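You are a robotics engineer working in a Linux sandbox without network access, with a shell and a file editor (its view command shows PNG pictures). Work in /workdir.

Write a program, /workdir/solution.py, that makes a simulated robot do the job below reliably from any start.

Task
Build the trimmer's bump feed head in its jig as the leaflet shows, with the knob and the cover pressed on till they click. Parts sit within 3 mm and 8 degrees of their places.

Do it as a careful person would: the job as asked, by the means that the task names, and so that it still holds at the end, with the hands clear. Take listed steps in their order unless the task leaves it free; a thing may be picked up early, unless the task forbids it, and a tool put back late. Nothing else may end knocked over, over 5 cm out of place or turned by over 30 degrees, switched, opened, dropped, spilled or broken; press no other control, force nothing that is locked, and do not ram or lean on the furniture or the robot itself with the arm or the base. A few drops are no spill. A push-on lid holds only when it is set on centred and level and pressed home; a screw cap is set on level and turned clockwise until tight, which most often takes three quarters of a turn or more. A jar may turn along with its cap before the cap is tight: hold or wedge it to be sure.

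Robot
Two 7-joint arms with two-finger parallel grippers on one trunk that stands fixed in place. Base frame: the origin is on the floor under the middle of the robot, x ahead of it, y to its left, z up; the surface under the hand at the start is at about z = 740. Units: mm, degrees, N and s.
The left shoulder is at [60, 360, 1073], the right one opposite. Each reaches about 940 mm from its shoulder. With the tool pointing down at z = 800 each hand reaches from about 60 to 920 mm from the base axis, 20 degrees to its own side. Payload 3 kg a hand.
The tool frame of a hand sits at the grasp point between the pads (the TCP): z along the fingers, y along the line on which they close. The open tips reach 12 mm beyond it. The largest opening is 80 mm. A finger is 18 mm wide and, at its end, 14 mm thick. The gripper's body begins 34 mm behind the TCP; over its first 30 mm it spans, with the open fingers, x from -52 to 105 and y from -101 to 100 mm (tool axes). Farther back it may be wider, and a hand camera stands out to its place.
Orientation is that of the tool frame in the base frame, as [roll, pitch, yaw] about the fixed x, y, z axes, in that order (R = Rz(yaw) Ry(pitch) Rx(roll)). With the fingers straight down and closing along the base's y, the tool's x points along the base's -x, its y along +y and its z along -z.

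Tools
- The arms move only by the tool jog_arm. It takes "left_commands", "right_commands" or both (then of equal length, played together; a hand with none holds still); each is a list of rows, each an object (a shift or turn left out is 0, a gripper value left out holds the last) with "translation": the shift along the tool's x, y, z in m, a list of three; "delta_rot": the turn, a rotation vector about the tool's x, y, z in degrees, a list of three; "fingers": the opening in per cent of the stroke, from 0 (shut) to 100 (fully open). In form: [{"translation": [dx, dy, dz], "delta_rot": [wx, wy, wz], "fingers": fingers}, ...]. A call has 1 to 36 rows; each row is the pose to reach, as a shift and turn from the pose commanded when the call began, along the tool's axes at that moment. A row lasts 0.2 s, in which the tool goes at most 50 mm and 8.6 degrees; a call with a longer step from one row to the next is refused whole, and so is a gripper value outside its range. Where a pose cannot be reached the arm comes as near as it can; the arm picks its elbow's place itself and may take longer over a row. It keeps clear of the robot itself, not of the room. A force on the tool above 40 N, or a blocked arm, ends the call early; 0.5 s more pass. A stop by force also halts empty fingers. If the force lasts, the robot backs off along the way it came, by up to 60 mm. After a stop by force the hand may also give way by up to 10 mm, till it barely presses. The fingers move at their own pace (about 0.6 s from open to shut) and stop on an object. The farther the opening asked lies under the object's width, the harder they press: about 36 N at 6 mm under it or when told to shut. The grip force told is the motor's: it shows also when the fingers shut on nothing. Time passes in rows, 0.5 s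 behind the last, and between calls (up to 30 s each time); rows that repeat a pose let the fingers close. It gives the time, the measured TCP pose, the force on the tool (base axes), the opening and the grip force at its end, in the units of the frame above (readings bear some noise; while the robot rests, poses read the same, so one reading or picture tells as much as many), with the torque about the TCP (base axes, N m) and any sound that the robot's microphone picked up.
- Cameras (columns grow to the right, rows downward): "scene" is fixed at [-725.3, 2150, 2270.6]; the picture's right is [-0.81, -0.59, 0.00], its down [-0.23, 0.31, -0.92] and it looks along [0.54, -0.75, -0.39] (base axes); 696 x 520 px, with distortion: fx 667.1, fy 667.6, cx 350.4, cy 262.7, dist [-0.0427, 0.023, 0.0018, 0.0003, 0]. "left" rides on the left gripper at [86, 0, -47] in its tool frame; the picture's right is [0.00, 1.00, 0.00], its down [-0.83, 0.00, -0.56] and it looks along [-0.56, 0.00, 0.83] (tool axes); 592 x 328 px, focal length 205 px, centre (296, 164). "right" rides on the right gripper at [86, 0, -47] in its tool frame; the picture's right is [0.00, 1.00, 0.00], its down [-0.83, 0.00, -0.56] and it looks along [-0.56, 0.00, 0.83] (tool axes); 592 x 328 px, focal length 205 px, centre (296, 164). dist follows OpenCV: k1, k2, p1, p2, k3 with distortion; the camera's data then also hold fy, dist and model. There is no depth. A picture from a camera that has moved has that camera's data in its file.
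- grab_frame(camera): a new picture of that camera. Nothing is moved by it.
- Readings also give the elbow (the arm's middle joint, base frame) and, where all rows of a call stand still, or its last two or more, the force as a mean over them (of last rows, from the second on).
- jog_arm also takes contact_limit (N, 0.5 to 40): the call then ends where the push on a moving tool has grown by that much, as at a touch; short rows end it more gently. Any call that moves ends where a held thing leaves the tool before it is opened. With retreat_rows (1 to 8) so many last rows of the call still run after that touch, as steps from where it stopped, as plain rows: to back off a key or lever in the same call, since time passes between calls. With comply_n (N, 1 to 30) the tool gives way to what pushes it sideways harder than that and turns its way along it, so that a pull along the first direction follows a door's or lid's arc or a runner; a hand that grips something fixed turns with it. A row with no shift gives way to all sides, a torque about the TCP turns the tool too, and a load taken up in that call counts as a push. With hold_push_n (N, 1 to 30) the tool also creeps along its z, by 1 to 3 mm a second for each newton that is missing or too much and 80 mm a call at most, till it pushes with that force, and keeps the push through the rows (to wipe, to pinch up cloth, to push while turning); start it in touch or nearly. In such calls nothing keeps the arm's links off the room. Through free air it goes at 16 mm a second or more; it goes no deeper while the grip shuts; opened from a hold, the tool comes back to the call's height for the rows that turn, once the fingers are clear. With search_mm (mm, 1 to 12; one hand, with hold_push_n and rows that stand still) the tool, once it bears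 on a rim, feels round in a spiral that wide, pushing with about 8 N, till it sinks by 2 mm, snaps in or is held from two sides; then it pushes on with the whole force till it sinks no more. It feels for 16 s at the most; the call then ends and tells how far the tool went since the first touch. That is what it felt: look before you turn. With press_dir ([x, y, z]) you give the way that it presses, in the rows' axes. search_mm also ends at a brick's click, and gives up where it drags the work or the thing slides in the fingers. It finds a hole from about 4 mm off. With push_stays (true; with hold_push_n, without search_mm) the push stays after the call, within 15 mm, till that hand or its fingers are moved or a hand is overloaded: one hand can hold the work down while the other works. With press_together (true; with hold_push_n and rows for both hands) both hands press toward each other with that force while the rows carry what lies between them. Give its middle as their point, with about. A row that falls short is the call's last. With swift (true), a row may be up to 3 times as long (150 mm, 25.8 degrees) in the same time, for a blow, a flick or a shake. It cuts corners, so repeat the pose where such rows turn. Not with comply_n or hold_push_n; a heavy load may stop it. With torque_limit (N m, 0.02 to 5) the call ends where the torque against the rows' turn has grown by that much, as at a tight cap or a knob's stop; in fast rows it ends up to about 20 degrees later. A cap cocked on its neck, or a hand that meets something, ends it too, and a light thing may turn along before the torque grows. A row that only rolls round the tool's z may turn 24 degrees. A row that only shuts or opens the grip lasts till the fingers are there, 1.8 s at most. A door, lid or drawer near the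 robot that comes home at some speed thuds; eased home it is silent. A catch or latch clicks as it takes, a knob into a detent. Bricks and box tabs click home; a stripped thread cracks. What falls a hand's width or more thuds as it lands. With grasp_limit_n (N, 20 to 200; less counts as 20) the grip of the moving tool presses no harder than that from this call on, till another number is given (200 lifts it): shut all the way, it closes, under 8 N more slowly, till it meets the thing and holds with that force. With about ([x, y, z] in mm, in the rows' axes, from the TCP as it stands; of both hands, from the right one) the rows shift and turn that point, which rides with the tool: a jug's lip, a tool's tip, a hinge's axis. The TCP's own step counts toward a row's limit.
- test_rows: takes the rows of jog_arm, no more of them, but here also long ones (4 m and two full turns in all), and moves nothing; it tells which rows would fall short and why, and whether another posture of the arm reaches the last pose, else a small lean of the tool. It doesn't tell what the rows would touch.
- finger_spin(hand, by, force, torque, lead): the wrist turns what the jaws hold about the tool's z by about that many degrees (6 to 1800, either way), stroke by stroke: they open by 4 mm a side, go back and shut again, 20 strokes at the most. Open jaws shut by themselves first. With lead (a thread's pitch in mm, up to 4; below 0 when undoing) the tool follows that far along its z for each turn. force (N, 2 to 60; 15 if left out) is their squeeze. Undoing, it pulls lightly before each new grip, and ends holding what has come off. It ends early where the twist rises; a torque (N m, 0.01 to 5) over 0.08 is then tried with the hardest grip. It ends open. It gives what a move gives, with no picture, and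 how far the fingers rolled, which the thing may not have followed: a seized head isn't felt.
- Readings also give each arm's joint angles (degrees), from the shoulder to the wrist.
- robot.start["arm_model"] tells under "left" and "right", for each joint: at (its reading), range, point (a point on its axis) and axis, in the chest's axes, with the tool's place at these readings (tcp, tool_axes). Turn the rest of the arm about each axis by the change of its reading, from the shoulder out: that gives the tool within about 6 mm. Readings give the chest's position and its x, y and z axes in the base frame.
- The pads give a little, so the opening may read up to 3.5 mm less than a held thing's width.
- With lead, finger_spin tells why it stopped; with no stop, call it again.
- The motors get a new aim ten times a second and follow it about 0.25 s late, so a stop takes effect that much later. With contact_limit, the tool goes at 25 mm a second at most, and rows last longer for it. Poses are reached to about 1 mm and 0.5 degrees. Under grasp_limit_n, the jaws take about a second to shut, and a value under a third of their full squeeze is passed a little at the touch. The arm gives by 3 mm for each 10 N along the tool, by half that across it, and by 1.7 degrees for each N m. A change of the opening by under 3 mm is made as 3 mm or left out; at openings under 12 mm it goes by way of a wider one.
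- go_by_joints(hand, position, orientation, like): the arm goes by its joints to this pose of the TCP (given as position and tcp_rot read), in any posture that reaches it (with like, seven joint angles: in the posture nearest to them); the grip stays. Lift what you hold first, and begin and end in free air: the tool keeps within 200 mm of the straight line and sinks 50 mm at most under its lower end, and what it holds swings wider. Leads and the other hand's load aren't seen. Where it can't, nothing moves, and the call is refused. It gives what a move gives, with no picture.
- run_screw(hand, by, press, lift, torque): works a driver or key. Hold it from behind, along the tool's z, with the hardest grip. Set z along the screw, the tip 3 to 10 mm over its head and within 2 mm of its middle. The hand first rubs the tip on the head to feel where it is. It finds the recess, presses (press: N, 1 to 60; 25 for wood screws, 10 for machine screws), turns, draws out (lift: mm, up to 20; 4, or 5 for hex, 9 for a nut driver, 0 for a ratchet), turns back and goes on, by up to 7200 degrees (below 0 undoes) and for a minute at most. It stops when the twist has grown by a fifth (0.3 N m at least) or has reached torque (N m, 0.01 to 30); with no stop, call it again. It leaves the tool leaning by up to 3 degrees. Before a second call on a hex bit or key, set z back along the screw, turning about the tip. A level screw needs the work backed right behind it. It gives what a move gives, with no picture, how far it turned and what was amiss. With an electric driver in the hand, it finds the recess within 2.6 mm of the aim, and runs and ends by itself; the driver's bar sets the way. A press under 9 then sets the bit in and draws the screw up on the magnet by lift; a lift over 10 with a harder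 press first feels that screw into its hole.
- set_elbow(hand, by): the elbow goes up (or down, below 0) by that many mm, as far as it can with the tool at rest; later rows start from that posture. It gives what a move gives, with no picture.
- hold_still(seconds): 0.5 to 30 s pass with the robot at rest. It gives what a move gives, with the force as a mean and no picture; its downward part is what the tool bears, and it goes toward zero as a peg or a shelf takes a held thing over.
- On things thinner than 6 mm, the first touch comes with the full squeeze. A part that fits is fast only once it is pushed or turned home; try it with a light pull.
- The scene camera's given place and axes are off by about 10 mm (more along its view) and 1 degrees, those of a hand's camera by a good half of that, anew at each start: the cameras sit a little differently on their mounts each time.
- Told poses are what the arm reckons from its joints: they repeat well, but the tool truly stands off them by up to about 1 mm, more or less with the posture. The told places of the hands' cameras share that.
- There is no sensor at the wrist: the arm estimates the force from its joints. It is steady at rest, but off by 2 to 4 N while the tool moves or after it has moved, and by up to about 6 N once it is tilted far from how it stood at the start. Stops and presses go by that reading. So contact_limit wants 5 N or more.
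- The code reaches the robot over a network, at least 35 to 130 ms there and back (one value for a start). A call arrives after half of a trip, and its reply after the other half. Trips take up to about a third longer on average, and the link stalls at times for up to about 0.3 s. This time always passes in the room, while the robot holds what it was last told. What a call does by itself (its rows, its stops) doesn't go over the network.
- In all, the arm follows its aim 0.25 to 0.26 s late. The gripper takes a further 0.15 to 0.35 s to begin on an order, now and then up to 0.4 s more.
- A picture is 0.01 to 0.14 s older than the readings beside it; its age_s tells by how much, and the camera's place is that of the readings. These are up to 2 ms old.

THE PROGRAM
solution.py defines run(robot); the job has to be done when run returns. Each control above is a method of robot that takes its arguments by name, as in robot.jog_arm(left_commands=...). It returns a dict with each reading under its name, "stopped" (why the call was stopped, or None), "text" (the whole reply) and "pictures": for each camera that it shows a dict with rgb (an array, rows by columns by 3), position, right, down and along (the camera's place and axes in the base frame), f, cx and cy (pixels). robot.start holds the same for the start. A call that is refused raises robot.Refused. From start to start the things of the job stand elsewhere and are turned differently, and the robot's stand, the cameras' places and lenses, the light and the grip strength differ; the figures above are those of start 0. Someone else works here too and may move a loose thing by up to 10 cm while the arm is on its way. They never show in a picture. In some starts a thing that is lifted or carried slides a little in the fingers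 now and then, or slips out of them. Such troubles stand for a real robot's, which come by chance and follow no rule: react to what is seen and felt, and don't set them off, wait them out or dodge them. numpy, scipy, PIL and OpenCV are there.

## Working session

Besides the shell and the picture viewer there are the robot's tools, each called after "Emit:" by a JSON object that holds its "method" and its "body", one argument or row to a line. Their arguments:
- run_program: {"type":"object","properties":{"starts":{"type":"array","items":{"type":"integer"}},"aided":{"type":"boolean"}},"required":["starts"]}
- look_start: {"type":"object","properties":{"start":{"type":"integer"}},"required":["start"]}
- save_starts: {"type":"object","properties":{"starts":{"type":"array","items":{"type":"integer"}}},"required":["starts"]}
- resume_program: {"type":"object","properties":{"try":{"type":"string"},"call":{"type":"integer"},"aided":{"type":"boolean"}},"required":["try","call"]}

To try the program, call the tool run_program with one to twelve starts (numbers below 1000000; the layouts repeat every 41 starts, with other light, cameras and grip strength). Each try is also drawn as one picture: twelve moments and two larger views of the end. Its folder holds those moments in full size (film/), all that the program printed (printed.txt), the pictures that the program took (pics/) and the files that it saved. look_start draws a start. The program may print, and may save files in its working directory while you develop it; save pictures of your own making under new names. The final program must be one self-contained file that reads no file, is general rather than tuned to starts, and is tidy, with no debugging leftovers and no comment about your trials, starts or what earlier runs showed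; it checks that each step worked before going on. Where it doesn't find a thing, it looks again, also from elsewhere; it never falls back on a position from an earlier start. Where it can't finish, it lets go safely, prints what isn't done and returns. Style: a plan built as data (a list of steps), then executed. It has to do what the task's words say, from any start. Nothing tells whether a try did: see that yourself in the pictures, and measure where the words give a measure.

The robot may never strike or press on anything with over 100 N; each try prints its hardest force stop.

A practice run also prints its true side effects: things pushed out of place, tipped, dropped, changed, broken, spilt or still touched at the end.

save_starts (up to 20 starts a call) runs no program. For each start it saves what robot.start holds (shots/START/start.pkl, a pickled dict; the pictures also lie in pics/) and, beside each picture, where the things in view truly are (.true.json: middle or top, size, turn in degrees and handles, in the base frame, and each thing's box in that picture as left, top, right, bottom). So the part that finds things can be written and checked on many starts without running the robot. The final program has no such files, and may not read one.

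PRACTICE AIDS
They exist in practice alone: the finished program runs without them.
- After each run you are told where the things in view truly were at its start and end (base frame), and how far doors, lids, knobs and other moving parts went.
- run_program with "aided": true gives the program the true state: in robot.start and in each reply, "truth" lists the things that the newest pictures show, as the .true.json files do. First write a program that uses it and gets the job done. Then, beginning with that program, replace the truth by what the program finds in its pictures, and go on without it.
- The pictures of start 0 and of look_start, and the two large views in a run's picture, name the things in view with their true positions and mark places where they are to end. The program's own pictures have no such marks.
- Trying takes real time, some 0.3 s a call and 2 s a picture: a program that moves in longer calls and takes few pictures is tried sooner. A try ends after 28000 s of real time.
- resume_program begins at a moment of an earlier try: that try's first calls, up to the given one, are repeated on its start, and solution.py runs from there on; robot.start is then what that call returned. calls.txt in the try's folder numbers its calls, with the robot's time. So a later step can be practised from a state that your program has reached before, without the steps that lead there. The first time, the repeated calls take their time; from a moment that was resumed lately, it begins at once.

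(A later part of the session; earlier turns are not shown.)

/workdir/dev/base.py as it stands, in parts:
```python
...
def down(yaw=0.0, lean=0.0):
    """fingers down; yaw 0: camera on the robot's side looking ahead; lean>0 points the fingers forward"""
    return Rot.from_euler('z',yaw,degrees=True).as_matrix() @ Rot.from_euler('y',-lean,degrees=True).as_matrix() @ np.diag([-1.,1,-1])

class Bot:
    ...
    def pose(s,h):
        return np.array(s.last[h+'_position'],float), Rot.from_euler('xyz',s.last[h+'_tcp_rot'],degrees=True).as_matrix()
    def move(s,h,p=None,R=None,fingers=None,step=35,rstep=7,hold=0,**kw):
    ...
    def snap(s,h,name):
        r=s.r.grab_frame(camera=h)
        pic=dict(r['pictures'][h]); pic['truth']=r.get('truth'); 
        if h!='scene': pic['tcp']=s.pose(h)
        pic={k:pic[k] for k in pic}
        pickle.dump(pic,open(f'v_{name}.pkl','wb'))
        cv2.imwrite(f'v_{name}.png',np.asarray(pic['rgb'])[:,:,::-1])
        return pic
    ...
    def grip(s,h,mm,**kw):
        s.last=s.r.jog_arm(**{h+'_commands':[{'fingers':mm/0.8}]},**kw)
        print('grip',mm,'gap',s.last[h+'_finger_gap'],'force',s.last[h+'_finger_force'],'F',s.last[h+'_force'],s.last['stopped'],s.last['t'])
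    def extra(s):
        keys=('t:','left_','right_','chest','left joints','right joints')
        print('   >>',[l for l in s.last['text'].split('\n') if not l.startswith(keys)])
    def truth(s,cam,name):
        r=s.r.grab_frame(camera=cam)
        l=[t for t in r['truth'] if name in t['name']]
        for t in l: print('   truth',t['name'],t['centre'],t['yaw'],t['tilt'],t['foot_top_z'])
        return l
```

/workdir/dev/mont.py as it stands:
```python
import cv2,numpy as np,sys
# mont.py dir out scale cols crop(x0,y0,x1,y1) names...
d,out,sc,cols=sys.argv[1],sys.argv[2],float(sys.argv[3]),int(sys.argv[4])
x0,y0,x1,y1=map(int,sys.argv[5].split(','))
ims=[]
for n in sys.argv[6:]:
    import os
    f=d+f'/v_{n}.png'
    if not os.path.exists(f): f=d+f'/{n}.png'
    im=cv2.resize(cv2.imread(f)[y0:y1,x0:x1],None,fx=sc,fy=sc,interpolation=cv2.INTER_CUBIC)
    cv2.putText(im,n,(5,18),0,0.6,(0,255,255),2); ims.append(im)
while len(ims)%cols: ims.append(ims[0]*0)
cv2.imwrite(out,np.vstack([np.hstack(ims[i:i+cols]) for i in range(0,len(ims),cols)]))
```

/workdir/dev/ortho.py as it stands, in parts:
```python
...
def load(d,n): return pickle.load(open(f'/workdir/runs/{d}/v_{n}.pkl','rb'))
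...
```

View /tmp/a.png

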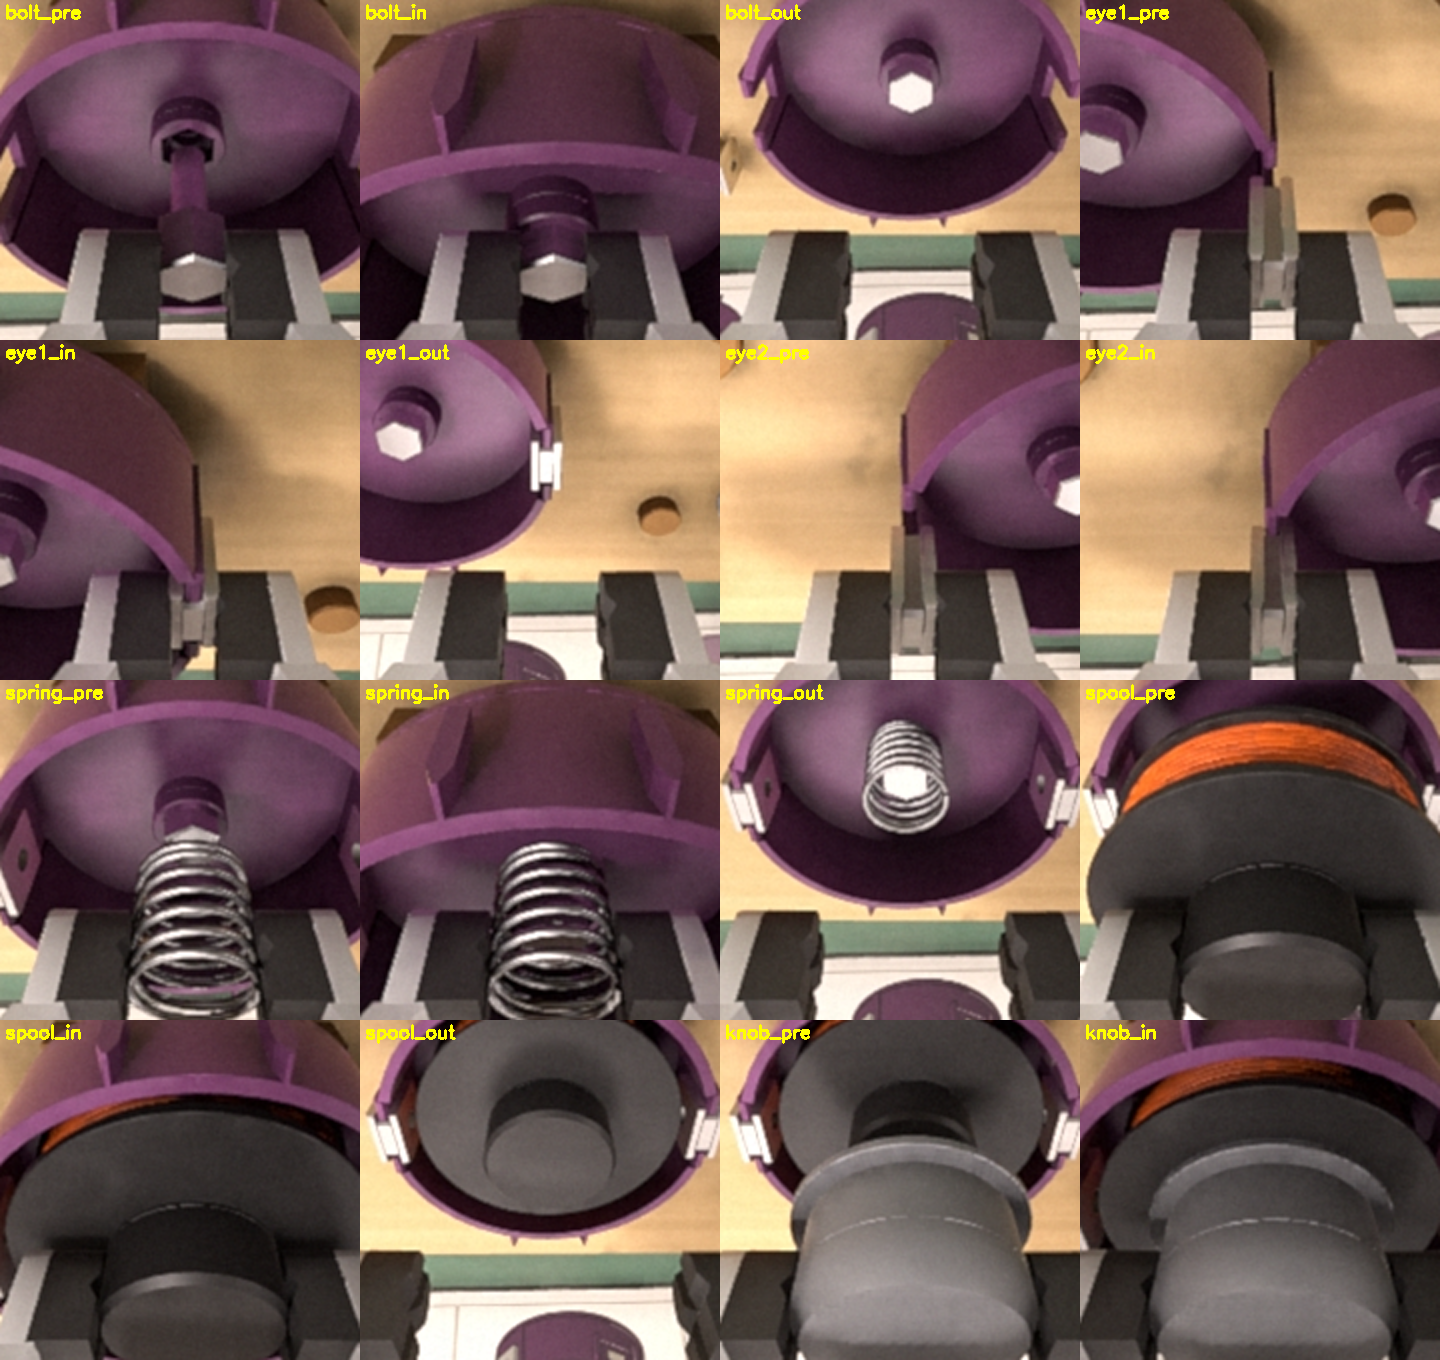

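```bash
cd /workdir; cat dev/base.py > solution.py; cat >> solution.py <<'E'
def run(robot):
    b=Bot(robot); h='right'; H=np.array([695,30,0.])
    b.move('left',[470,400,1000],down(0))
    b.move(h,[745,-150,870],down(0),fingers=90); b.move(h,[745,-150,786.5],down(0))
    b.grip(h,0,grasp_limit_n=60); b.move(h,[745,-150,870],down(0),step=20)
    b.move(h,[695,30,870],down(0)); b.move(h,[695,30,850],down(0)); b.snap(h,'cover_pre'); b.truth(h,'cover')
    for z in (835,825,818,812,808,804):
        b.move(h,[695,30,z],down(0),step=2,contact_limit=30); b.extra(); b.truth(h,'cover'); print({k:v for k,v in b.last.items() if k not in('text','truth','pictures') and not k.startswith(('left','right','chest'))})
        if b.last['stopped']: break
    b.snap(h,'cover_in')
    b.move(h,b.pose(h)[0]+[0,0,3],step=0.5,contact_limit=8); b.extra(); b.truth(h,'cover')
    b.grip(h,70); b.move(h,[695,30,860],down(0)); b.snap(h,'done'); b.truth(h,'trimmer'); b.truth(h,'knob')
    # small steps
    for ax in (0,1):
        out=[]
        for d in [0.2]*6+[-0.2]*6+[0]*3+[1,-1,1,-1,5,-5]:
            t=[0,0,0]; t[ax]=d/1000
            r=robot.jog_arm(right_commands=[{'translation':t}]); out.append((d,r['right_position'],r['right_tcp_rot']))
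        for o in out: print(o)
E
```

```text
(no output)
```

Emit:
{"method": "resume_program", "body": {
  "try": "runs/008_start26",
  "call": 130,
  "aided": true
}}

```text
start 26: the program ran to its end; ended at 234 s after 71 calls; force stops 1, the hardest at 42 N; side effects: none; picture: runs/009_start26/film.png
truly, at the start (base frame, mm): arbor bolt middle [626.0, 106.0, 770.0], turned -63.0 degrees; line eyelet middle [752.0, -48.0, 763.0], turned 88.0 degrees; line eyelet middle [576.0, 113.0, 749.0], turned -146.0 degrees; bump spring middle [752.0, 162.0, 767.0], turned 101.0 degrees; wound line spool middle [568.0, 207.0, 758.0], turned 33.0 degrees; bump knob middle [573.0, -67.0, 753.0], turned 13.0 degrees; trimmer head cover middle [745.0, -150.0, 769.0], turned -90.0 degrees; orange t-shirt middle [684.0, -372.0, 777.0], its own corners (two of the hem, then the upper outer ends) [[613.0, -371.0, 741.0], [683.0, -358.0, 742.0], [736.0, -461.0, 741.0], [635.0, -298.0, 742.0]], the middle of its top edge [773.0, -383.0, 745.0], 18% lying open; trimmer head housing middle [695.0, 30.0, 776.0], turned -90.0 degrees; trimmer head kit board middle [715.0, 30.0, 758.0], turned -90.0 degrees
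truly, at the end (base frame, mm): line eyelet middle [696.0, -14.0, 789.0], turned 91.0 degrees; line eyelet middle [694.0, 74.0, 789.0], turned -90.0 degrees; wound line spool middle [695.0, 30.0, 792.0], turned 33.0 degrees; bump knob middle [695.0, 30.0, 809.0], turned 12.0 degrees; trimmer head cover middle [745.0, -150.0, 769.0], turned -90.0 degrees; trimmer head housing middle [695.0, 30.0, 776.0], turned -89.0 degrees; trimmer head kit board middle [715.0, 30.0, 758.0], turned -90.0 degrees; bump feed head leaflet middle [962.0, 47.0, 873.0], turned -88.0 degrees; orange t-shirt middle [684.0, -372.0, 777.0], its own corners (two of the hem, then the upper outer ends) [[613.0, -371.0, 741.0], [683.0, -358.0, 742.0], [736.0, -461.0, 741.0], [635.0, -298.0, 742.0]], the middle of its top edge [773.0, -383.0, 745.0], 18% lying open
0.] err [-0.1 -0.1  0.1] [-0.  -0.1 -0.2] F [0.6, 1.9, 1.2] gap 69.8 None t 199.4
   truth trimmer head cover [745.0, -150.0, 769.0] -90.0 0 [756.0, 783.0]
   truth trimmer head housing [695.0, 30.0, 776.0] -89.0 0 [754.0, 798.0]
   truth trimmer head kit board [715.0, 30.0, 758.0] -90.0 0 [740.0, 776.0]
   truth bump knob [695.0, 30.0, 809.0] 12.0 0 [795.0, 822.0]
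(0.2, [695.1, 30.5, 859.9], [-179.9, 0.0, -179.9])
(0.2, [695.1, 30.5, 859.9], [-179.9, 0.0, -179.9])
(0.2, [695.1, 30.5, 859.9], [-179.9, 0.0, -179.9])
(0.2, [694.5, 29.9, 860.7], [-179.9, 0.0, -179.9])
(0.2, [694.4, 30.0, 860.7], [-179.9, 0.0, -179.9])
(0.2, [694.4, 30.0, 860.7], [-179.9, 0.0, -179.9])
(-0.2, [694.4, 30.0, 860.7], [-179.9, 0.0, -179.9])
(-0.2, [694.4, 30.0, 860.7], [-179.9, 0.0, -179.9])
(-0.2, [694.4, 30.0, 860.7], [-179.9, 0.0, -179.9])
(-0.2, [694.4, 30.0, 860.7], [-179.9, 0.0, -179.9])
(-0.2, [694.4, 30.0, 860.7], [-179.9, 0.0, -179.9])
(-0.2, [695.2, 30.6, 860.6], [-179.9, -0.1, -179.9])
(0, [695.3, 30.6, 860.7], [-179.9, 0.0, -179.9])
(0, [695.3, 30.6, 860.7], [-179.9, 0.0, -179.9])
(0, [695.3, 30.6, 860.7], [-179.9, 0.0, -179.9])
(1, [694.5, 30.1, 860.8], [-179.9, 0.0, -179.9])
(-1, [695.2, 30.6, 860.6], [-179.9, -0.1, -179.9])
(1, [694.2, 30.0, 860.4], [-179.9, 0.0, -179.9])
(-1, [695.1, 30.5, 860.5], [-179.9, -0.1, -179.9])
(5, [690.0, 30.7, 860.3], [-179.9, 0.0, -179.9])
(-5, [694.6, 30.5, 860.2], [-179.9, -0.1, -179.9])
(0.2, [694.6, 30.7, 860.3], [-179.9, 0.0, -179.9])
(0.2, [694.6, 30.6, 860.3], [-179.9, 0.0, -179.9])
(0.2, [694.6, 30.6, 860.3], [-179.9, 0.0, -179.9])
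(0.2, [695.4, 31.1, 860.5], [-179.9, -0.1, -179.9])
(0.2, [695.4, 31.1, 860.6], [-179.9, 0.0, -179.9])
(0.2, [694.9, 32.1, 860.5], [-179.9, 0.0, -179.9])
(-0.2, [695.0, 32.0, 860.4], [-179.9, 0.0, -179.9])
(-0.2, [695.4, 31.1, 860.5], [-179.9, 0.0, -179.9])
(-0.2, [695.4, 31.3, 860.5], [-179.9, 0.0, -179.9])
(-0.2, [695.4, 31.2, 860.5], [-179.9, 0.0, -179.9])
(-0.2, [694.6, 30.6, 860.5], [-179.9, 0.0, -179.9])
(-0.2, [694.6, 30.6, 860.4], [-179.9, 0.0, -179.9])
(0, [694.6, 30.7, 860.4], [-179.9, 0.0, -179.9])
(0, [694.6, 30.7, 860.5], [-179.9, 0.0, -179.9])
(0, [694.6, 30.6, 860.4], [-179.9, 0.0, -179.9])
(1, [695.2, 31.3, 860.5], [-179.9, -0.1, -179.9])
(-1, [694.6, 30.8, 860.6], [-179.9, 0.0, -179.9])
(1, [695.3, 31.1, 860.5], [-179.9, -0.1, -179.9])
(-1, [694.5, 30.7, 860.5], [-179.9, 0.0, -179.9])
(5, [695.0, 34.9, 860.6], [-179.9, -0.1, -179.9])
(-5, [695.4, 30.4, 860.4], [-179.9, 0.0, -179.9])
```

```bash
cd /workdir; head -12 runs/009_start26/printed.txt | cut -c1-330; python3 dev/mont.py runs/009_start26 /tmp/a.png 1.3 2 0,0,592,328 cover_pre done
```

```text
move left [ 470.  400. 1000.] err [ 0.4 -0.2  1.5] [-0.2 -0.1  0.2] F [0.8, -1.4, 0.3] gap 60.5 None t 140.4
move right [ 745. -150.  870.] err [-166.6 -136.9  133.4] [ 0.3  0.3 -0. ] F [0.9, 0.7, 0.1] gap 72.0 stopped in row 7 (right hand): the arm was blocked (forearm on something outside); the commanded pose is now the measured one t 143.2
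move right [ 745.  -150.   786.5] err [-168.9 -124.1  210.2] [ 0.3  0.2 -0. ] F [0.2, 0.4, 0.7] gap 72.0 stopped in row 2 (right hand): the arm was blocked; the commanded pose is now the measured one t 145.0
grip 0 gap 0.0 force 26.7 F [0.1, 0.4, 0.7] None 146.6
move right [ 745. -150.  870.] err [-171.2 -111.2  122.5] [ 0.3  0.3 -0. ] F [1.5, 0.2, 1.5] gap 0.0 stopped in row 2 (right hand): the arm was blocked; the commanded pose is now the measured one t 148.4
move right [695.  30. 870.] err [-115.9 -278.3  119.1] [ 0.3  0.3 -0. ] F [1.3, 2.9, 1.8] gap 0.0 stopped in row 2 (right hand): the arm was blocked; the commanded pose is now the measured one t 149.4
move right [695.  30. 850.] err [-122.4 -268.8  138.9] [0.2 0.  0.1] F [2.7, 0.5, 2.1] gap 0.0 stopped in row 2 (right hand): the arm was blocked (forearm on something outside); the commanded pose is now the measured one t 151.1
   truth trimmer head cover [745.0, -150.0, 769.0] -90.0 0 [756.0, 783.0]
move right [ 594.6 -190.5  961.3] err [-20.1 -19.2  22.2] [ 0.  -0.4  0. ] F [1.2, 0.7, 0.1] gap 0.0 stopped in row 13 (right hand): the arm was blocked; the commanded pose is now the measured one t 155.5
move right [ 598.  -163.   954.6] err [-16.  -26.5  19.3] [ 0.   0.  -0.1] F [2.5, -0.7, 1.1] gap 0.0 stopped in row 13 (right hand): the arm was blocked (forearm on something outside); the commanded pose is now the measured one t 158.6
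move right [ 605.9 -143.1  944.6] err [ 0.1 -0.4 -0.5] [ 0.  -0.1  0.1] F [0.1, -0.8, 2.0] gap 0.0 None t 165.3
move right [629.8 -97.  914.9] err [ 0.6  0.1 -0.4] [ 0.1 -0.1  0. ] F [1.2, 1.1, 1.4] gap 0.0 None t 171.9
```

View /tmp/a.png

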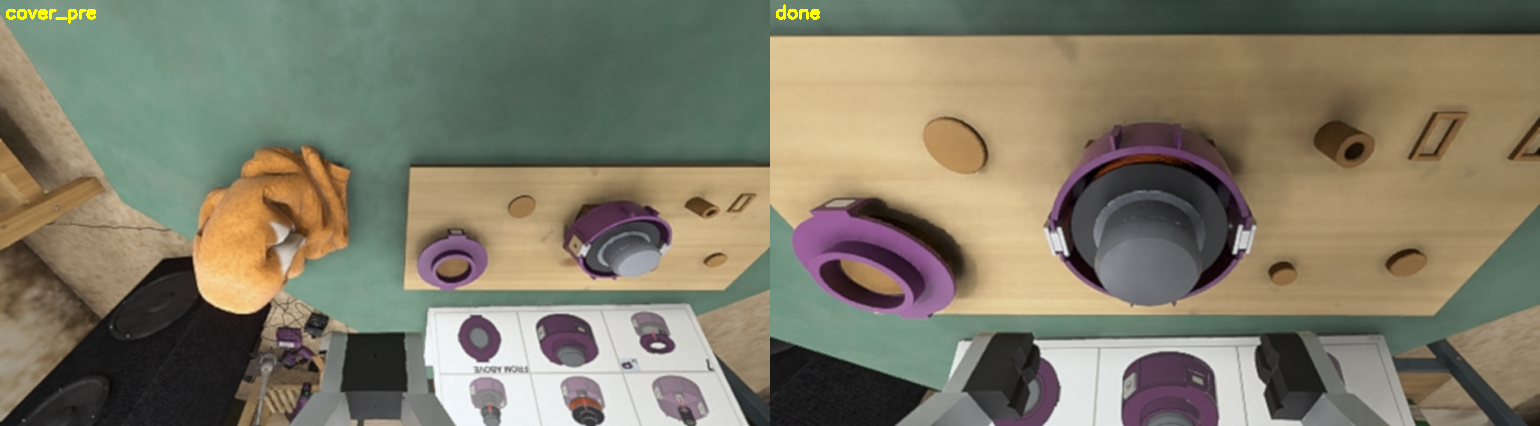

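View /workdir/runs/009_start26/film.png

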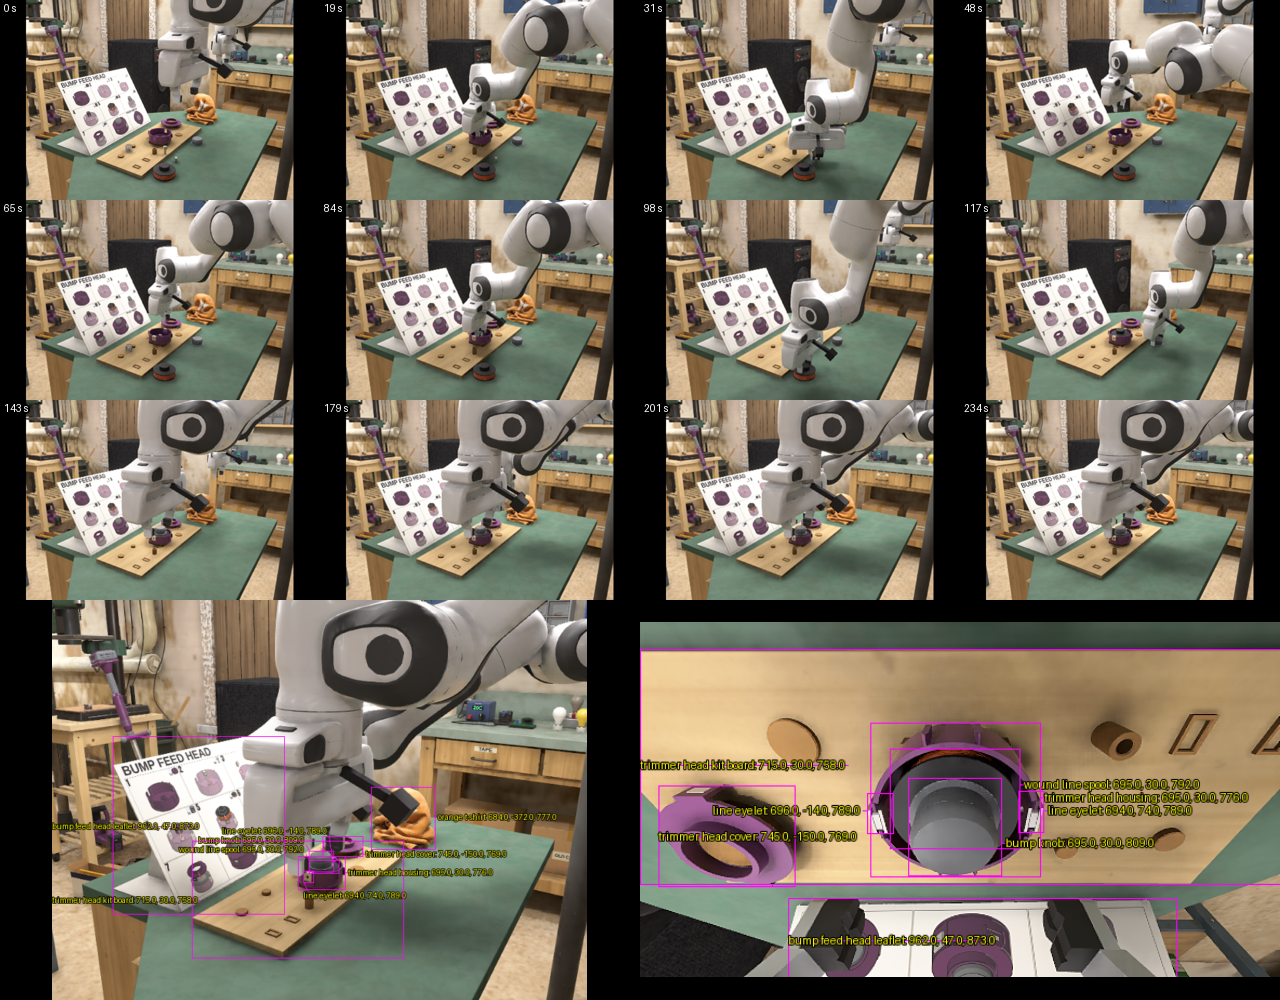

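```bash
cd /workdir; python3 -c "
import cv2,numpy as np,json
ss=(26,1,2,3,5,20)
ims=[cv2.resize(cv2.imread(f'shots/{s}/pics/000_scene.png'),None,fx=.75,fy=.75,interpolation=cv2.INTER_AREA) for s in ss]
cv2.imwrite('/tmp/a.png',np.vstack([np.hstack(ims[:3]),np.hstack(ims[3:])]))
for s in range(41):
    j=json.load(open(f'shots/{s}/pics/000_scene.json')); print(s,j['position'],j['along'],j['f'])
"
```

```text
0 [-725.3, 2150.0, 2270.6] [0.5426, -0.7461, -0.3858] 667.1
1 [-70.7, 2.7, 1508.5] [0.7235, 0.0204, -0.69] 363.9
2 [-453.3, 2537.2, 1691.3] [0.4908, -0.8436, -0.2179] 667.1
3 [-8.9, 1650.7, 1404.3] [0.4389, -0.8718, -0.2177] 667.1
4 [1452.8, -954.1, 1474.5] [-0.5876, 0.7311, -0.3465] 667.1
5 [-79.2, -15.7, 1498.0] [0.6267, -0.1161, -0.7706] 303.2
6 [-58.0, 2078.3, 1607.9] [0.4184, -0.8766, -0.2378] 667.1
7 [-319.6, 2612.2, 1617.3] [0.4376, -0.878, -0.1938] 667.1
8 [-169.9, 2004.8, 1640.9] [0.4379, -0.8609, -0.2589] 667.1
9 [-502.4, 2564.7, 1472.2] [0.4698, -0.8682, -0.1596] 667.1
10 [123.5, 1073.4, 1267.8] [0.4981, -0.8383, -0.2216] 667.1
11 [197.8, 823.9, 2001.0] [0.4816, -0.6493, -0.5886] 463.2
12 [-63.6, 2026.5, 1639.3] [0.4176, -0.8713, -0.2578] 667.1
13 [-71.3, -3.4, 1507.7] [0.717, -0.0262, -0.6965] 343.9
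14 [-283.5, 1924.8, 1792.2] [0.4935, -0.8134, -0.3079] 667.1
15 [251.7, 865.6, 2056.8] [0.4434, -0.6595, -0.6071] 458.1
16 [236.7, 896.4, 1198.6] [0.3904, -0.8874, -0.2453] 584.1
17 [-71.6, -3.6, 1507.2] [0.713, -0.028, -0.7006] 365.4
18 [182.2, 1166.0, 1299.0] [0.4717, -0.845, -0.2521] 667.1
19 [274.2, 1680.5, 1448.2] [0.3889, -0.8906, -0.2357] 667.1
20 [-65.7, -15.0, 1520.9] [0.7963, -0.1208, -0.5927] 335.7
21 [431.1, 1029.1, 1206.6] [0.3564, -0.9021, -0.2432] 550.5
22 [-74.1, 6.5, 1503.5] [0.6825, 0.0492, -0.7293] 335.0
23 [-176.1, 1971.2, 1496.9] [0.4556, -0.8642, -0.2137] 667.1
24 [195.4, 1075.3, 1510.8] [0.423, -0.8391, -0.342] 667.1
25 [-74.0, 12.5, 1504.7] [0.6871, 0.095, -0.7203] 326.8
26 [196.3, 845.6, 1213.4] [0.4998, -0.818, -0.2849] 664.2
27 [414.3, 978.4, 1203.6] [0.3805, -0.8867, -0.2628] 585.5
28 [-73.4, -4.6, 1504.4] [0.6907, -0.036, -0.7222] 368.3
29 [-72.7, 1.1, 1505.4] [0.6992, 0.0089, -0.7149] 377.2
30 [119.2, 622.1, 1260.8] [0.5546, -0.7628, -0.3323] 587.8
31 [-73.3, -11.5, 1505.4] [0.6943, -0.0879, -0.7143] 331.9
32 [-72.8, 4.9, 1505.2] [0.6976, 0.0375, -0.7155] 330.3
33 [261.9, 1585.5, 1391.6] [0.4112, -0.8817, -0.2314] 667.1
34 [1725.2, -2652.2, 1475.3] [-0.4555, 0.8758, -0.1597] 667.1
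35 [-71.5, -1.6, 1507.3] [0.714, -0.0125, -0.7001] 373.8
36 [51.9, 1039.4, 1487.9] [0.514, -0.7819, -0.3526] 667.1
37 [-72.6, 9.9, 1506.2] [0.7023, 0.0759, -0.7078] 297.7
38 [-317.1, 1365.6, 1534.4] [0.5726, -0.7709, -0.2791] 667.1
39 [-73.3, -5.0, 1504.5] [0.6916, -0.0389, -0.7213] 372.4
40 [-412.4, 2597.0, 1620.5] [0.457, -0.8659, -0.2034] 667.1
```

View /tmp/a.png

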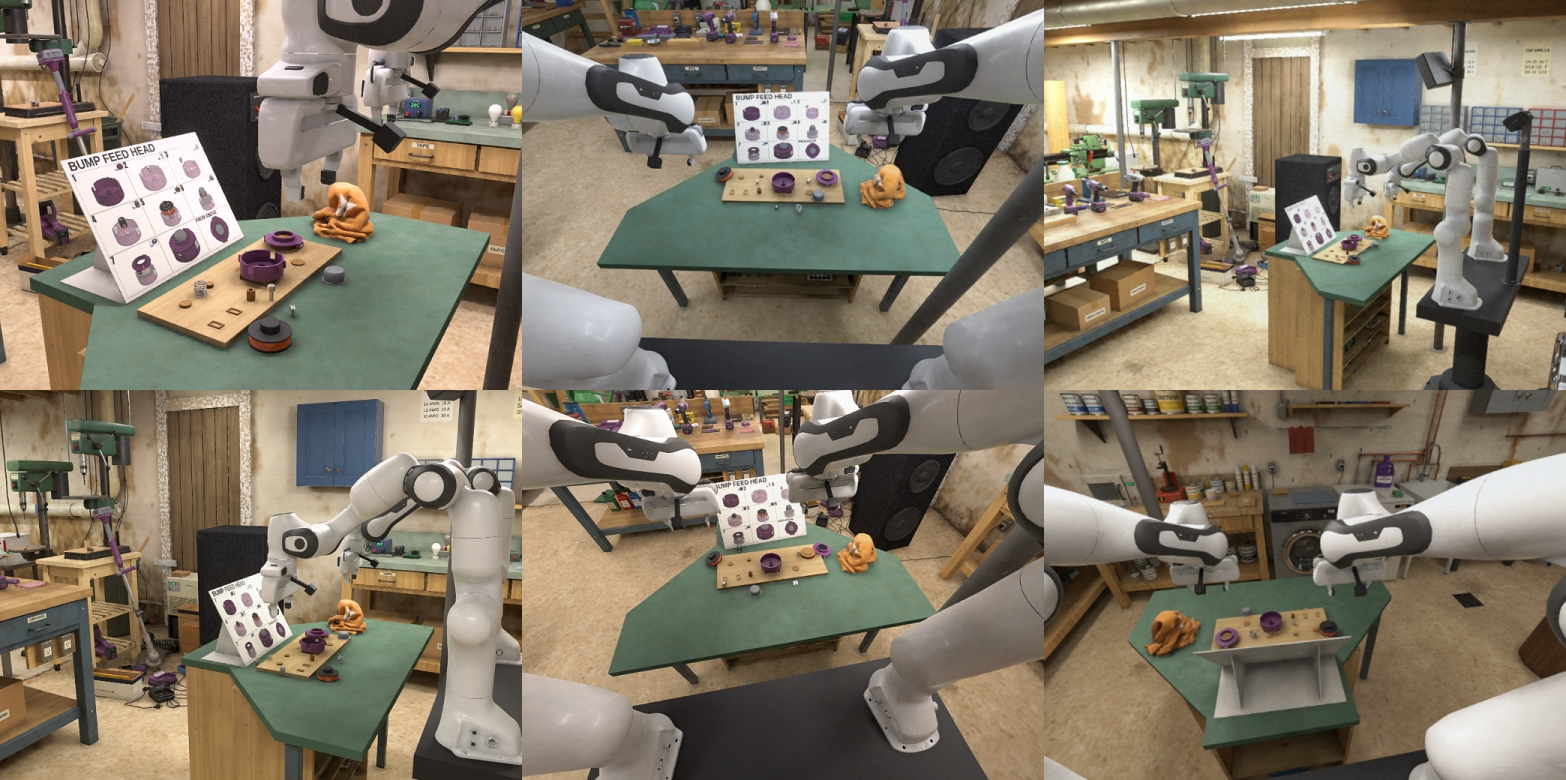

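```bash
cd /workdir; python3 - <<'E'
import cv2,numpy as np,json,pickle
ims=[]
for s in (0,1,3,22):
    im=cv2.imread(f'shots/{s}/pics/000_scene.png')[:,396:].copy()
    for x in range(400,696,50): cv2.line(im,(x-396,0),(x-396,520),(0,255,255),1); cv2.putText(im,str(x),(x-396,12),0,.4,(0,0,255))
    for y in range(0,520,100): cv2.line(im,(0,y),(300,y),(0,255,255),1)
    ims.append(im)
cv2.imwrite('/tmp/a.png',np.hstack(ims))
E
cat dev/base.py > solution.py; cat >> solution.py <<'E'
def run(robot):
    b=Bot(robot); h='right'
    def st(): print('    ',b.last['right_joint angles'],b.last['right_elbow'])
    st(); b.move('left',[470,400,1000],down(0))
    b.move('right',[470,-400,1100],down(0)); st()
    for k in np.linspace(0,1,9)[1:]:
        b.move(h,np.array([470,-400,1100])*(1-k)+k*np.array([745,-150,870]),down(0)); st()
        if b.last['stopped']: break
    for by in (60,60,-60):
        b.last=robot.set_elbow(hand=h,by=by); st(); b.extra()
E
```

```text
(no output)
```

View /tmp/a.png

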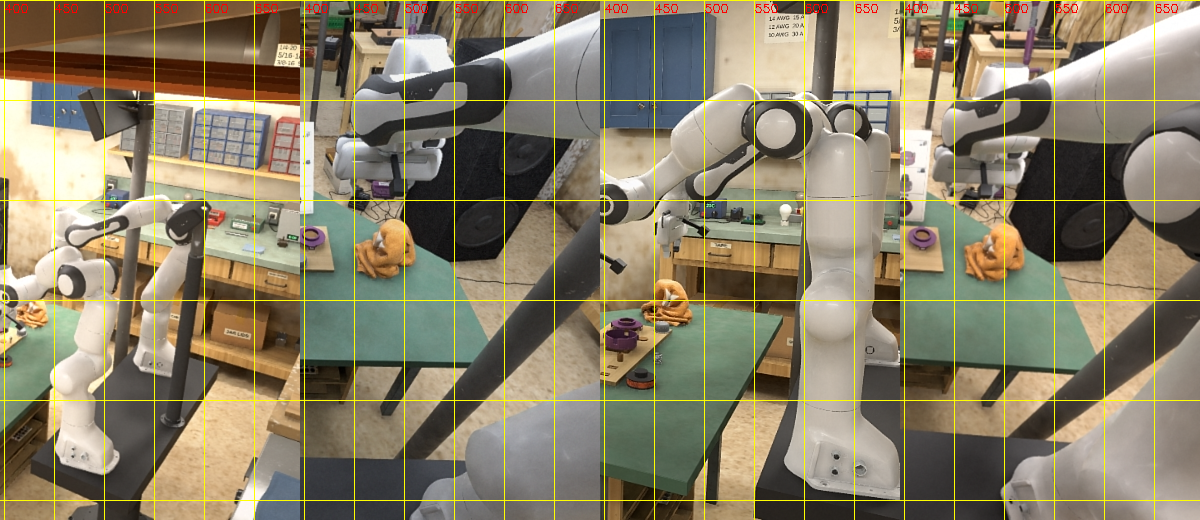

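Emit:
{"method": "run_program", "body": {
  "starts": [26],
  "aided": true
}}

```text
start 26: the program ran to its end; ended at 12 s after 9 calls; force stops 0; side effects: none; picture: runs/010_start26/film.png
truly, at the start (base frame, mm): arbor bolt middle [626.0, 106.0, 770.0], turned -63.0 degrees; line eyelet middle [752.0, -48.0, 763.0], turned 88.0 degrees; line eyelet middle [576.0, 113.0, 749.0], turned -146.0 degrees; bump spring middle [752.0, 162.0, 767.0], turned 101.0 degrees; wound line spool middle [568.0, 207.0, 758.0], turned 33.0 degrees; bump knob middle [573.0, -67.0, 753.0], turned 13.0 degrees; trimmer head cover middle [745.0, -150.0, 769.0], turned -90.0 degrees; orange t-shirt middle [684.0, -372.0, 777.0], its own corners (two of the hem, then the upper outer ends) [[613.0, -371.0, 741.0], [683.0, -358.0, 742.0], [736.0, -461.0, 741.0], [635.0, -298.0, 742.0]], the middle of its top edge [773.0, -383.0, 745.0], 18% lying open; trimmer head housing middle [695.0, 30.0, 776.0], turned -90.0 degrees; trimmer head kit board middle [715.0, 30.0, 758.0], turned -90.0 degrees
truly, at the end (base frame, mm): arbor bolt middle [626.0, 106.0, 770.0], turned -63.0 degrees; line eyelet middle [752.0, -48.0, 763.0], turned 88.0 degrees; line eyelet middle [576.0, 113.0, 749.0], turned -146.0 degrees; bump spring middle [752.0, 162.0, 767.0], turned 101.0 degrees; wound line spool middle [568.0, 207.0, 758.0], turned 33.0 degrees; bump knob middle [573.0, -67.0, 753.0], turned 13.0 degrees; trimmer head cover middle [745.0, -150.0, 769.0], turned -90.0 degrees; orange t-shirt middle [684.0, -372.0, 777.0], its own corners (two of the hem, then the upper outer ends) [[613.0, -371.0, 741.0], [683.0, -358.0, 742.0], [736.0, -461.0, 741.0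], [635.0, -298.0, 742.0]], the middle of its top edge [773.0, -383.0, 745.0], 18% lying open; trimmer head housing middle [695.0, 30.0, 776.0], turned -90.0 degrees; trimmer head kit board middle [715.0, 30.0, 758.0], turned -90.0 degrees
     [10.2, -8.2, 5.3, 128.2, 0.8, 60.0, 15.0] [93.9, -346.1, 1397.0]
move left [ 470.  400. 1000.] err [-0.2 -0.2  0. ] [0.1 0.  0.1] F [1.1, -1.3, 1.8] gap 79.9 None t 1.4
move right [ 470. -400. 1100.] err [-0.1  0.1 -0.1] [-0.1  0.  -0.1] F [0.8, 2.5, 1.3] gap 79.9 None t 3.2
     [1.7, -25.3, -6.6, 140.0, -3.0, 65.1, -3.1] [-1.0, -371.0, 1394.1]
move right [ 504.4 -368.8 1071.2] err [-0.2  0.4  0.3] [ 0.1  0.1 -0. ] F [-0.9, -0.2, 0.7] gap 79.9 None t 4.2
     [3.5, -17.6, -4.3, 137.6, -1.6, 60.2, 0.2] [43.1, -366.9, 1399.0]
move right [ 538.8 -337.5 1042.5] err [ 0.2 -0.8 -0.3] [ 0.1  0.1 -0.1] F [-0.6, 0.3, 1.0] gap 79.9 None t 5.4
     [5.1, -9.6, -2.4, 134.0, -0.6, 55.7, 3.0] [88.9, -361.1, 1398.0]
move right [ 573.1 -306.2 1013.8] err [0.2 0.1 0.1] [-0.2 -0.2 -0. ] F [0.9, 0.7, 2.6] gap 79.9 None t 7.2
     [6.6, -1.6, -0.6, 129.5, 0.2, 51.9, 5.9] [132.9, -351.9, 1391.0]
move right [ 607.5 -275.   985. ] err [-21.  -17.2  16.5] [-0.1 -0.1 -0. ] F [0.8, 2.1, 1.3] gap 79.9 stopped in row 2 (right hand): the arm was blocked (forearm on something outside); the commanded pose is now the measured one t 8.3
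     [7.2, 1.9, 0.0, 127.2, 0.1, 50.9, 7.1] [152.0, -348.1, 1386.1]
     [7.2, 1.8, 0.0, 127.2, 0.1, 50.8, 7.1] [152.0, -348.1, 1386.1]
   >> ['right hand out of reach, approached as far as the arm can: row 1', 'the right forearm leant on something, up to 14 N', 'stops so far: 1']
     [7.2, 1.8, 0.0, 127.2, 0.1, 50.8, 7.1] [152.0, -348.1, 1386.1]
   >> ['right hand out of reach, approached as far as the arm can: row 1', 'the right forearm leant on something, up to 11 N', 'stops so far: 1']
     [3.3, 1.8, 4.1, 127.3, 0.0, 50.7, 7.3] [152.0, -349.0, 1385.9]
   >> ['right hand out of reach, approached as far as the arm can: row 1', 'the right forearm leant on something, up to 33 N', 'stops so far: 2', 'stopped (right hand): the arm was blocked; the commanded pose is now the measured one']
```

```bash
cd /workdir; python3 - <<'E'
import cv2,numpy as np,json
from scipy.optimize import least_squares
obs=[(0,(695,-20),[(540,110),(530,200),(517,350)]),(3,(645,-70),[(621,20),(618,90)]),(1,(745,30),[(507,450),(600,335),(680,240)]),(22,(695,30),[(525,430),(610,355)])]
A=[];b=[]
for s,H,px in obs:
    j=json.load(open(f'shots/{s}/pics/000_scene.json'))
    K=np.array([[j['f'],0,j['cx']],[0,j['fy'],j['cy']],[0,0,1]])
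    for u in px:
        a=cv2.undistortPoints(np.array([[u]],float),K,np.array(j['dist']))[0,0]
        d=a[0]*np.array(j['right'])+a[1]*np.array(j['down'])+np.array(j['along'])
        n=np.array([-d[1],d[0]]);n/=np.linalg.norm(n); A.append(n); b.append(n@(np.array(j['position'][:2])-H))
x=np.linalg.lstsq(np.array(A),np.array(b),rcond=None)[0]; print('post relative to housing',x,np.round(np.array(A)@x-b))
import pickle
for s in range(41):
    d=pickle.load(open(f'shots/{s}/start.pkl','rb'))
    t=[t for c in ('left','right') for t in json.load(open(f'shots/{s}/pics/000_{c}.true.json'))['things'] if 'housing' in t['name']][0]
    H=np.array(t['centre'][:2]); sg=1 if t['yaw']<0 else -1
    print(s,H,'post',np.round(H+sg*x),'elbow R',d['right_elbow'],d['right_joint angles'],'L',d['left_elbow'])
E
```

```text
post relative to housing [-454.42057304 -447.61069761] [  1.  -2.  12.  -9.  -2.  -9. -10.  -7.  15.  10.]
0 [695. -20.] post [ 241. -468.] elbow R [4.9, -356.1, 1395.0] [6.6, -24.2, 7.1, 137.9, 3.1, 66.1, 11.7] L [65.0, 347.0, 1399.0]
1 [745.  30.] post [ 291. -418.] elbow R [120.0, -344.0, 1394.0] [8.2, -3.7, 5.0, 120.8, 0.4, 62.9, 13.1] L [90.3, 356.9, 1398.3]
2 [745. -20.] post [ 291. -468.] elbow R [139.1, -345.0, 1388.9] [5.9, -0.3, 4.6, 125.7, 0.0, 54.6, 10.5] L [113.9, 348.8, 1395.1]
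3 [645. -70.] post [ 191. -518.] elbow R [124.9, -344.1, 1393.0] [8.0, -2.8, 4.7, 130.3, 0.2, 52.4, 12.7] L [165.9, 348.0, 1382.1]
4 [655. -30.] post [1109.  418.] elbow R [53.2, -348.1, 1399.0] [10.3, -15.4, 9.2, 142.4, 3.1, 52.7, 17.2] L [71.0, 348.1, 1398.9]
5 [645. -70.] post [ 191. -518.] elbow R [76.2, -347.9, 1399.2] [9.4, -11.3, 6.5, 127.1, 1.4, 64.2, 15.2] L [108.0, 339.0, 1395.1]
6 [695. -70.] post [ 241. -518.] elbow R [85.2, -343.9, 1397.9] [16.3, -9.6, 5.6, 130.6, 1.0, 59.1, 21.3] L [99.9, 343.0, 1397.0]
7 [745. -70.] post [ 291. -518.] elbow R [91.0, -360.0, 1398.1] [0.1, -9.2, -0.1, 136.6, 0.1, 52.6, 0.1] L [106.9, 338.1, 1395.0]
8 [645. -70.] post [ 191. -518.] elbow R [97.0, -352.9, 1397.0] [4.0, -8.1, 3.1, 134.9, 0.6, 53.2, 6.7] L [148.1, 334.9, 1386.9]
9 [645. -70.] post [ 191. -518.] elbow R [65.0, -351.1, 1399.1] [6.0, -13.5, 5.9, 129.8, 1.5, 63.6, 11.0] L [154.0, 336.2, 1385.0]
10 [745. -70.] post [ 291. -518.] elbow R [80.7, -349.0, 1398.9] [7.7, -10.7, 5.7, 126.2, 1.2, 64.4, 12.9] L [111.9, 337.0, 1395.0]
11 [695. -70.] post [ 241. -518.] elbow R [14.1, -355.9, 1396.1] [3.2, -22.6, 4.7, 137.0, 1.9, 65.6, 6.7] L [97.0, 338.0, 1397.0]
12 [645. -70.] post [ 191. -518.] elbow R [-6.0, -359.0, 1393.0] [6.5, -26.1, 5.6, 143.1, 2.8, 62.8, 10.3] L [177.9, 334.1, 1376.9]
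13 [ 745. -120.] post [ 291. -568.] elbow R [54.0, -354.1, 1398.9] [4.9, -15.5, 4.7, 133.9, 1.4, 61.6, 8.7] L [90.9, 343.1, 1398.0]
14 [695.  30.] post [ 241. -418.] elbow R [18.9, -362.0, 1397.0] [17.0, -21.5, 6.8, 139.9, 2.8, 61.5, 22.0] L [149.0, 348.1, 1387.0]
15 [745. -20.] post [ 291. -468.] elbow R [105.2, -340.1, 1396.1] [15.0, -5.9, 5.4, 127.5, 0.6, 58.4, 20.2] L [119.0, 338.1, 1392.7]
16 [595. -70.] post [ 141. -518.] elbow R [52.0, -350.0, 1399.0] [8.5, -15.7, 7.5, 146.1, 2.6, 49.5, 14.0] L [211.0, 329.9, 1361.0]
17 [695. -20.] post [ 241. -468.] elbow R [167.0, -333.1, 1381.1] [10.0, 5.0, 5.4, 114.3, -0.5, 60.7, 15.6] L [158.1, 340.8, 1383.8]
18 [745. -20.] post [ 291. -468.] elbow R [115.0, -345.0, 1394.9] [7.6, -4.7, 5.2, 121.1, 0.4, 63.5, 12.6] L [53.0, 349.9, 1399.0]
19 [795. -70.] post [ 341. -518.] elbow R [42.1, -351.2, 1398.9] [8.0, -17.4, 7.8, 145.8, 3.0, 51.5, 13.6] L [49.9, 348.1, 1399.1]
20 [705.  20.] post [1159.  468.] elbow R [43.9, -350.3, 1399.1] [8.5, -17.0, 8.8, 135.8, 3.0, 61.2, 15.3] L [183.0, 328.1, 1374.0]
21 [745.  30.] post [ 291. -418.] elbow R [165.1, -348.8, 1382.1] [4.9, 4.2, 1.4, 117.6, -0.3, 58.2, 6.2] L [87.1, 343.8, 1398.0]
22 [695.  30.] post [ 241. -418.] elbow R [183.1, -311.1, 1371.1] [36.7, 9.9, -24.4, 113.7, 4.9, 57.3, 10.0] L [65.0, 358.0, 1400.1]
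23 [595. -70.] post [ 141. -518.] elbow R [92.0, -349.8, 1397.9] [6.0, -8.8, 4.9, 133.9, 0.9, 55.0, 10.3] L [238.0, 296.9, 1339.1]
24 [ 695. -120.] post [ 241. -568.] elbow R [41.9, -352.9, 1399.1] [0.0, -17.7, 4.8, 142.8, 1.8, 54.8, 3.6] L [101.8, 335.0, 1396.0]
25 [695.  30.] post [ 241. -418.] elbow R [148.0, -340.1, 1386.9] [34.1, 1.5, -23.0, 113.6, 0.6, 65.1, 10.9] L [140.1, 355.1, 1390.1]
26 [695.  30.] post [ 241. -418.] elbow R [93.9, -346.1, 1397.0] [10.2, -8.2, 5.3, 128.2, 0.8, 60.0, 15.0] L [4.0, 357.1, 1395.0]
27 [695.  30.] post [ 241. -418.] elbow R [15.0, -355.8, 1395.9] [9.0, -22.3, 7.4, 142.5, 3.2, 59.6, 14.2] L [176.9, 344.9, 1378.0]
28 [645. -70.] post [ 191. -518.] elbow R [133.0, -343.2, 1390.8] [8.1, -1.4, 4.7, 118.4, 0.0, 63.0, 12.6] L [68.9, 347.9, 1399.0]
29 [745.  30.] post [ 291. -418.] elbow R [91.0, -341.2, 1398.0] [19.3, -8.3, 5.3, 126.2, 0.9, 62.1, 24.1] L [96.9, 355.0, 1397.0]
30 [ 695. -120.] post [ 241. -568.] elbow R [29.0, -354.9, 1397.9] [9.4, -19.8, 7.0, 141.1, 2.8, 58.6, 14.5] L [162.9, 312.8, 1379.0]
31 [645. -70.] post [ 191. -518.] elbow R [101.9, -355.1, 1397.0] [0.6, -7.2, 3.4, 130.8, 0.5, 56.4, 3.6] L [209.0, 322.0, 1360.9]
32 [695. -20.] post [ 241. -468.] elbow R [42.0, -351.1, 1399.1] [10.2, -17.3, 8.3, 130.8, 2.7, 66.3, 17.0] L [114.9, 348.1, 1394.9]
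33 [745. -70.] post [ 291. -518.] elbow R [115.1, -350.9, 1395.0] [4.6, -4.9, 2.9, 131.5, 0.3, 53.3, 7.3] L [140.7, 334.1, 1388.0]
34 [655. -30.] post [1109.  418.] elbow R [170.1, -352.0, 1381.1] [5.3, 5.0, -1.5, 120.3, 0.1, 54.7, 3.7] L [228.1, 315.1, 1349.1]
35 [695. -20.] post [ 241. -468.] elbow R [182.9, -338.9, 1374.9] [6.4, 7.8, 4.8, 118.0, -0.8, 54.2, 11.7] L [-7.0, 356.0, 1393.1]
36 [695. -20.] post [ 241. -468.] elbow R [96.1, -341.1, 1396.6] [16.7, -7.5, 5.7, 137.6, 1.0, 49.9, 21.8] L [51.0, 349.0, 1398.9]
37 [695.  30.] post [ 241. -418.] elbow R [171.1, -310.0, 1376.0] [20.6, 7.3, 5.4, 113.7, -0.8, 59.0, 26.4] L [62.8, 353.1, 1399.0]
38 [645. -70.] post [ 191. -518.] elbow R [162.0, -345.0, 1383.0] [4.9, 3.8, 4.5, 124.2, -0.3, 52.0, 9.7] L [141.9, 353.1, 1389.0]
39 [695. -20.] post [ 241. -468.] elbow R [116.1, -337.0, 1393.9] [15.6, -4.0, 4.9, 126.2, 0.4, 57.8, 20.3] L [119.9, 336.0, 1393.0]
40 [695. -20.] post [ 241. -468.] elbow R [198.9, -332.1, 1367.0] [8.6, 11.0, 4.7, 108.3, -1.0, 60.7, 13.7] L [45.2, 350.1, 1399.1]
```

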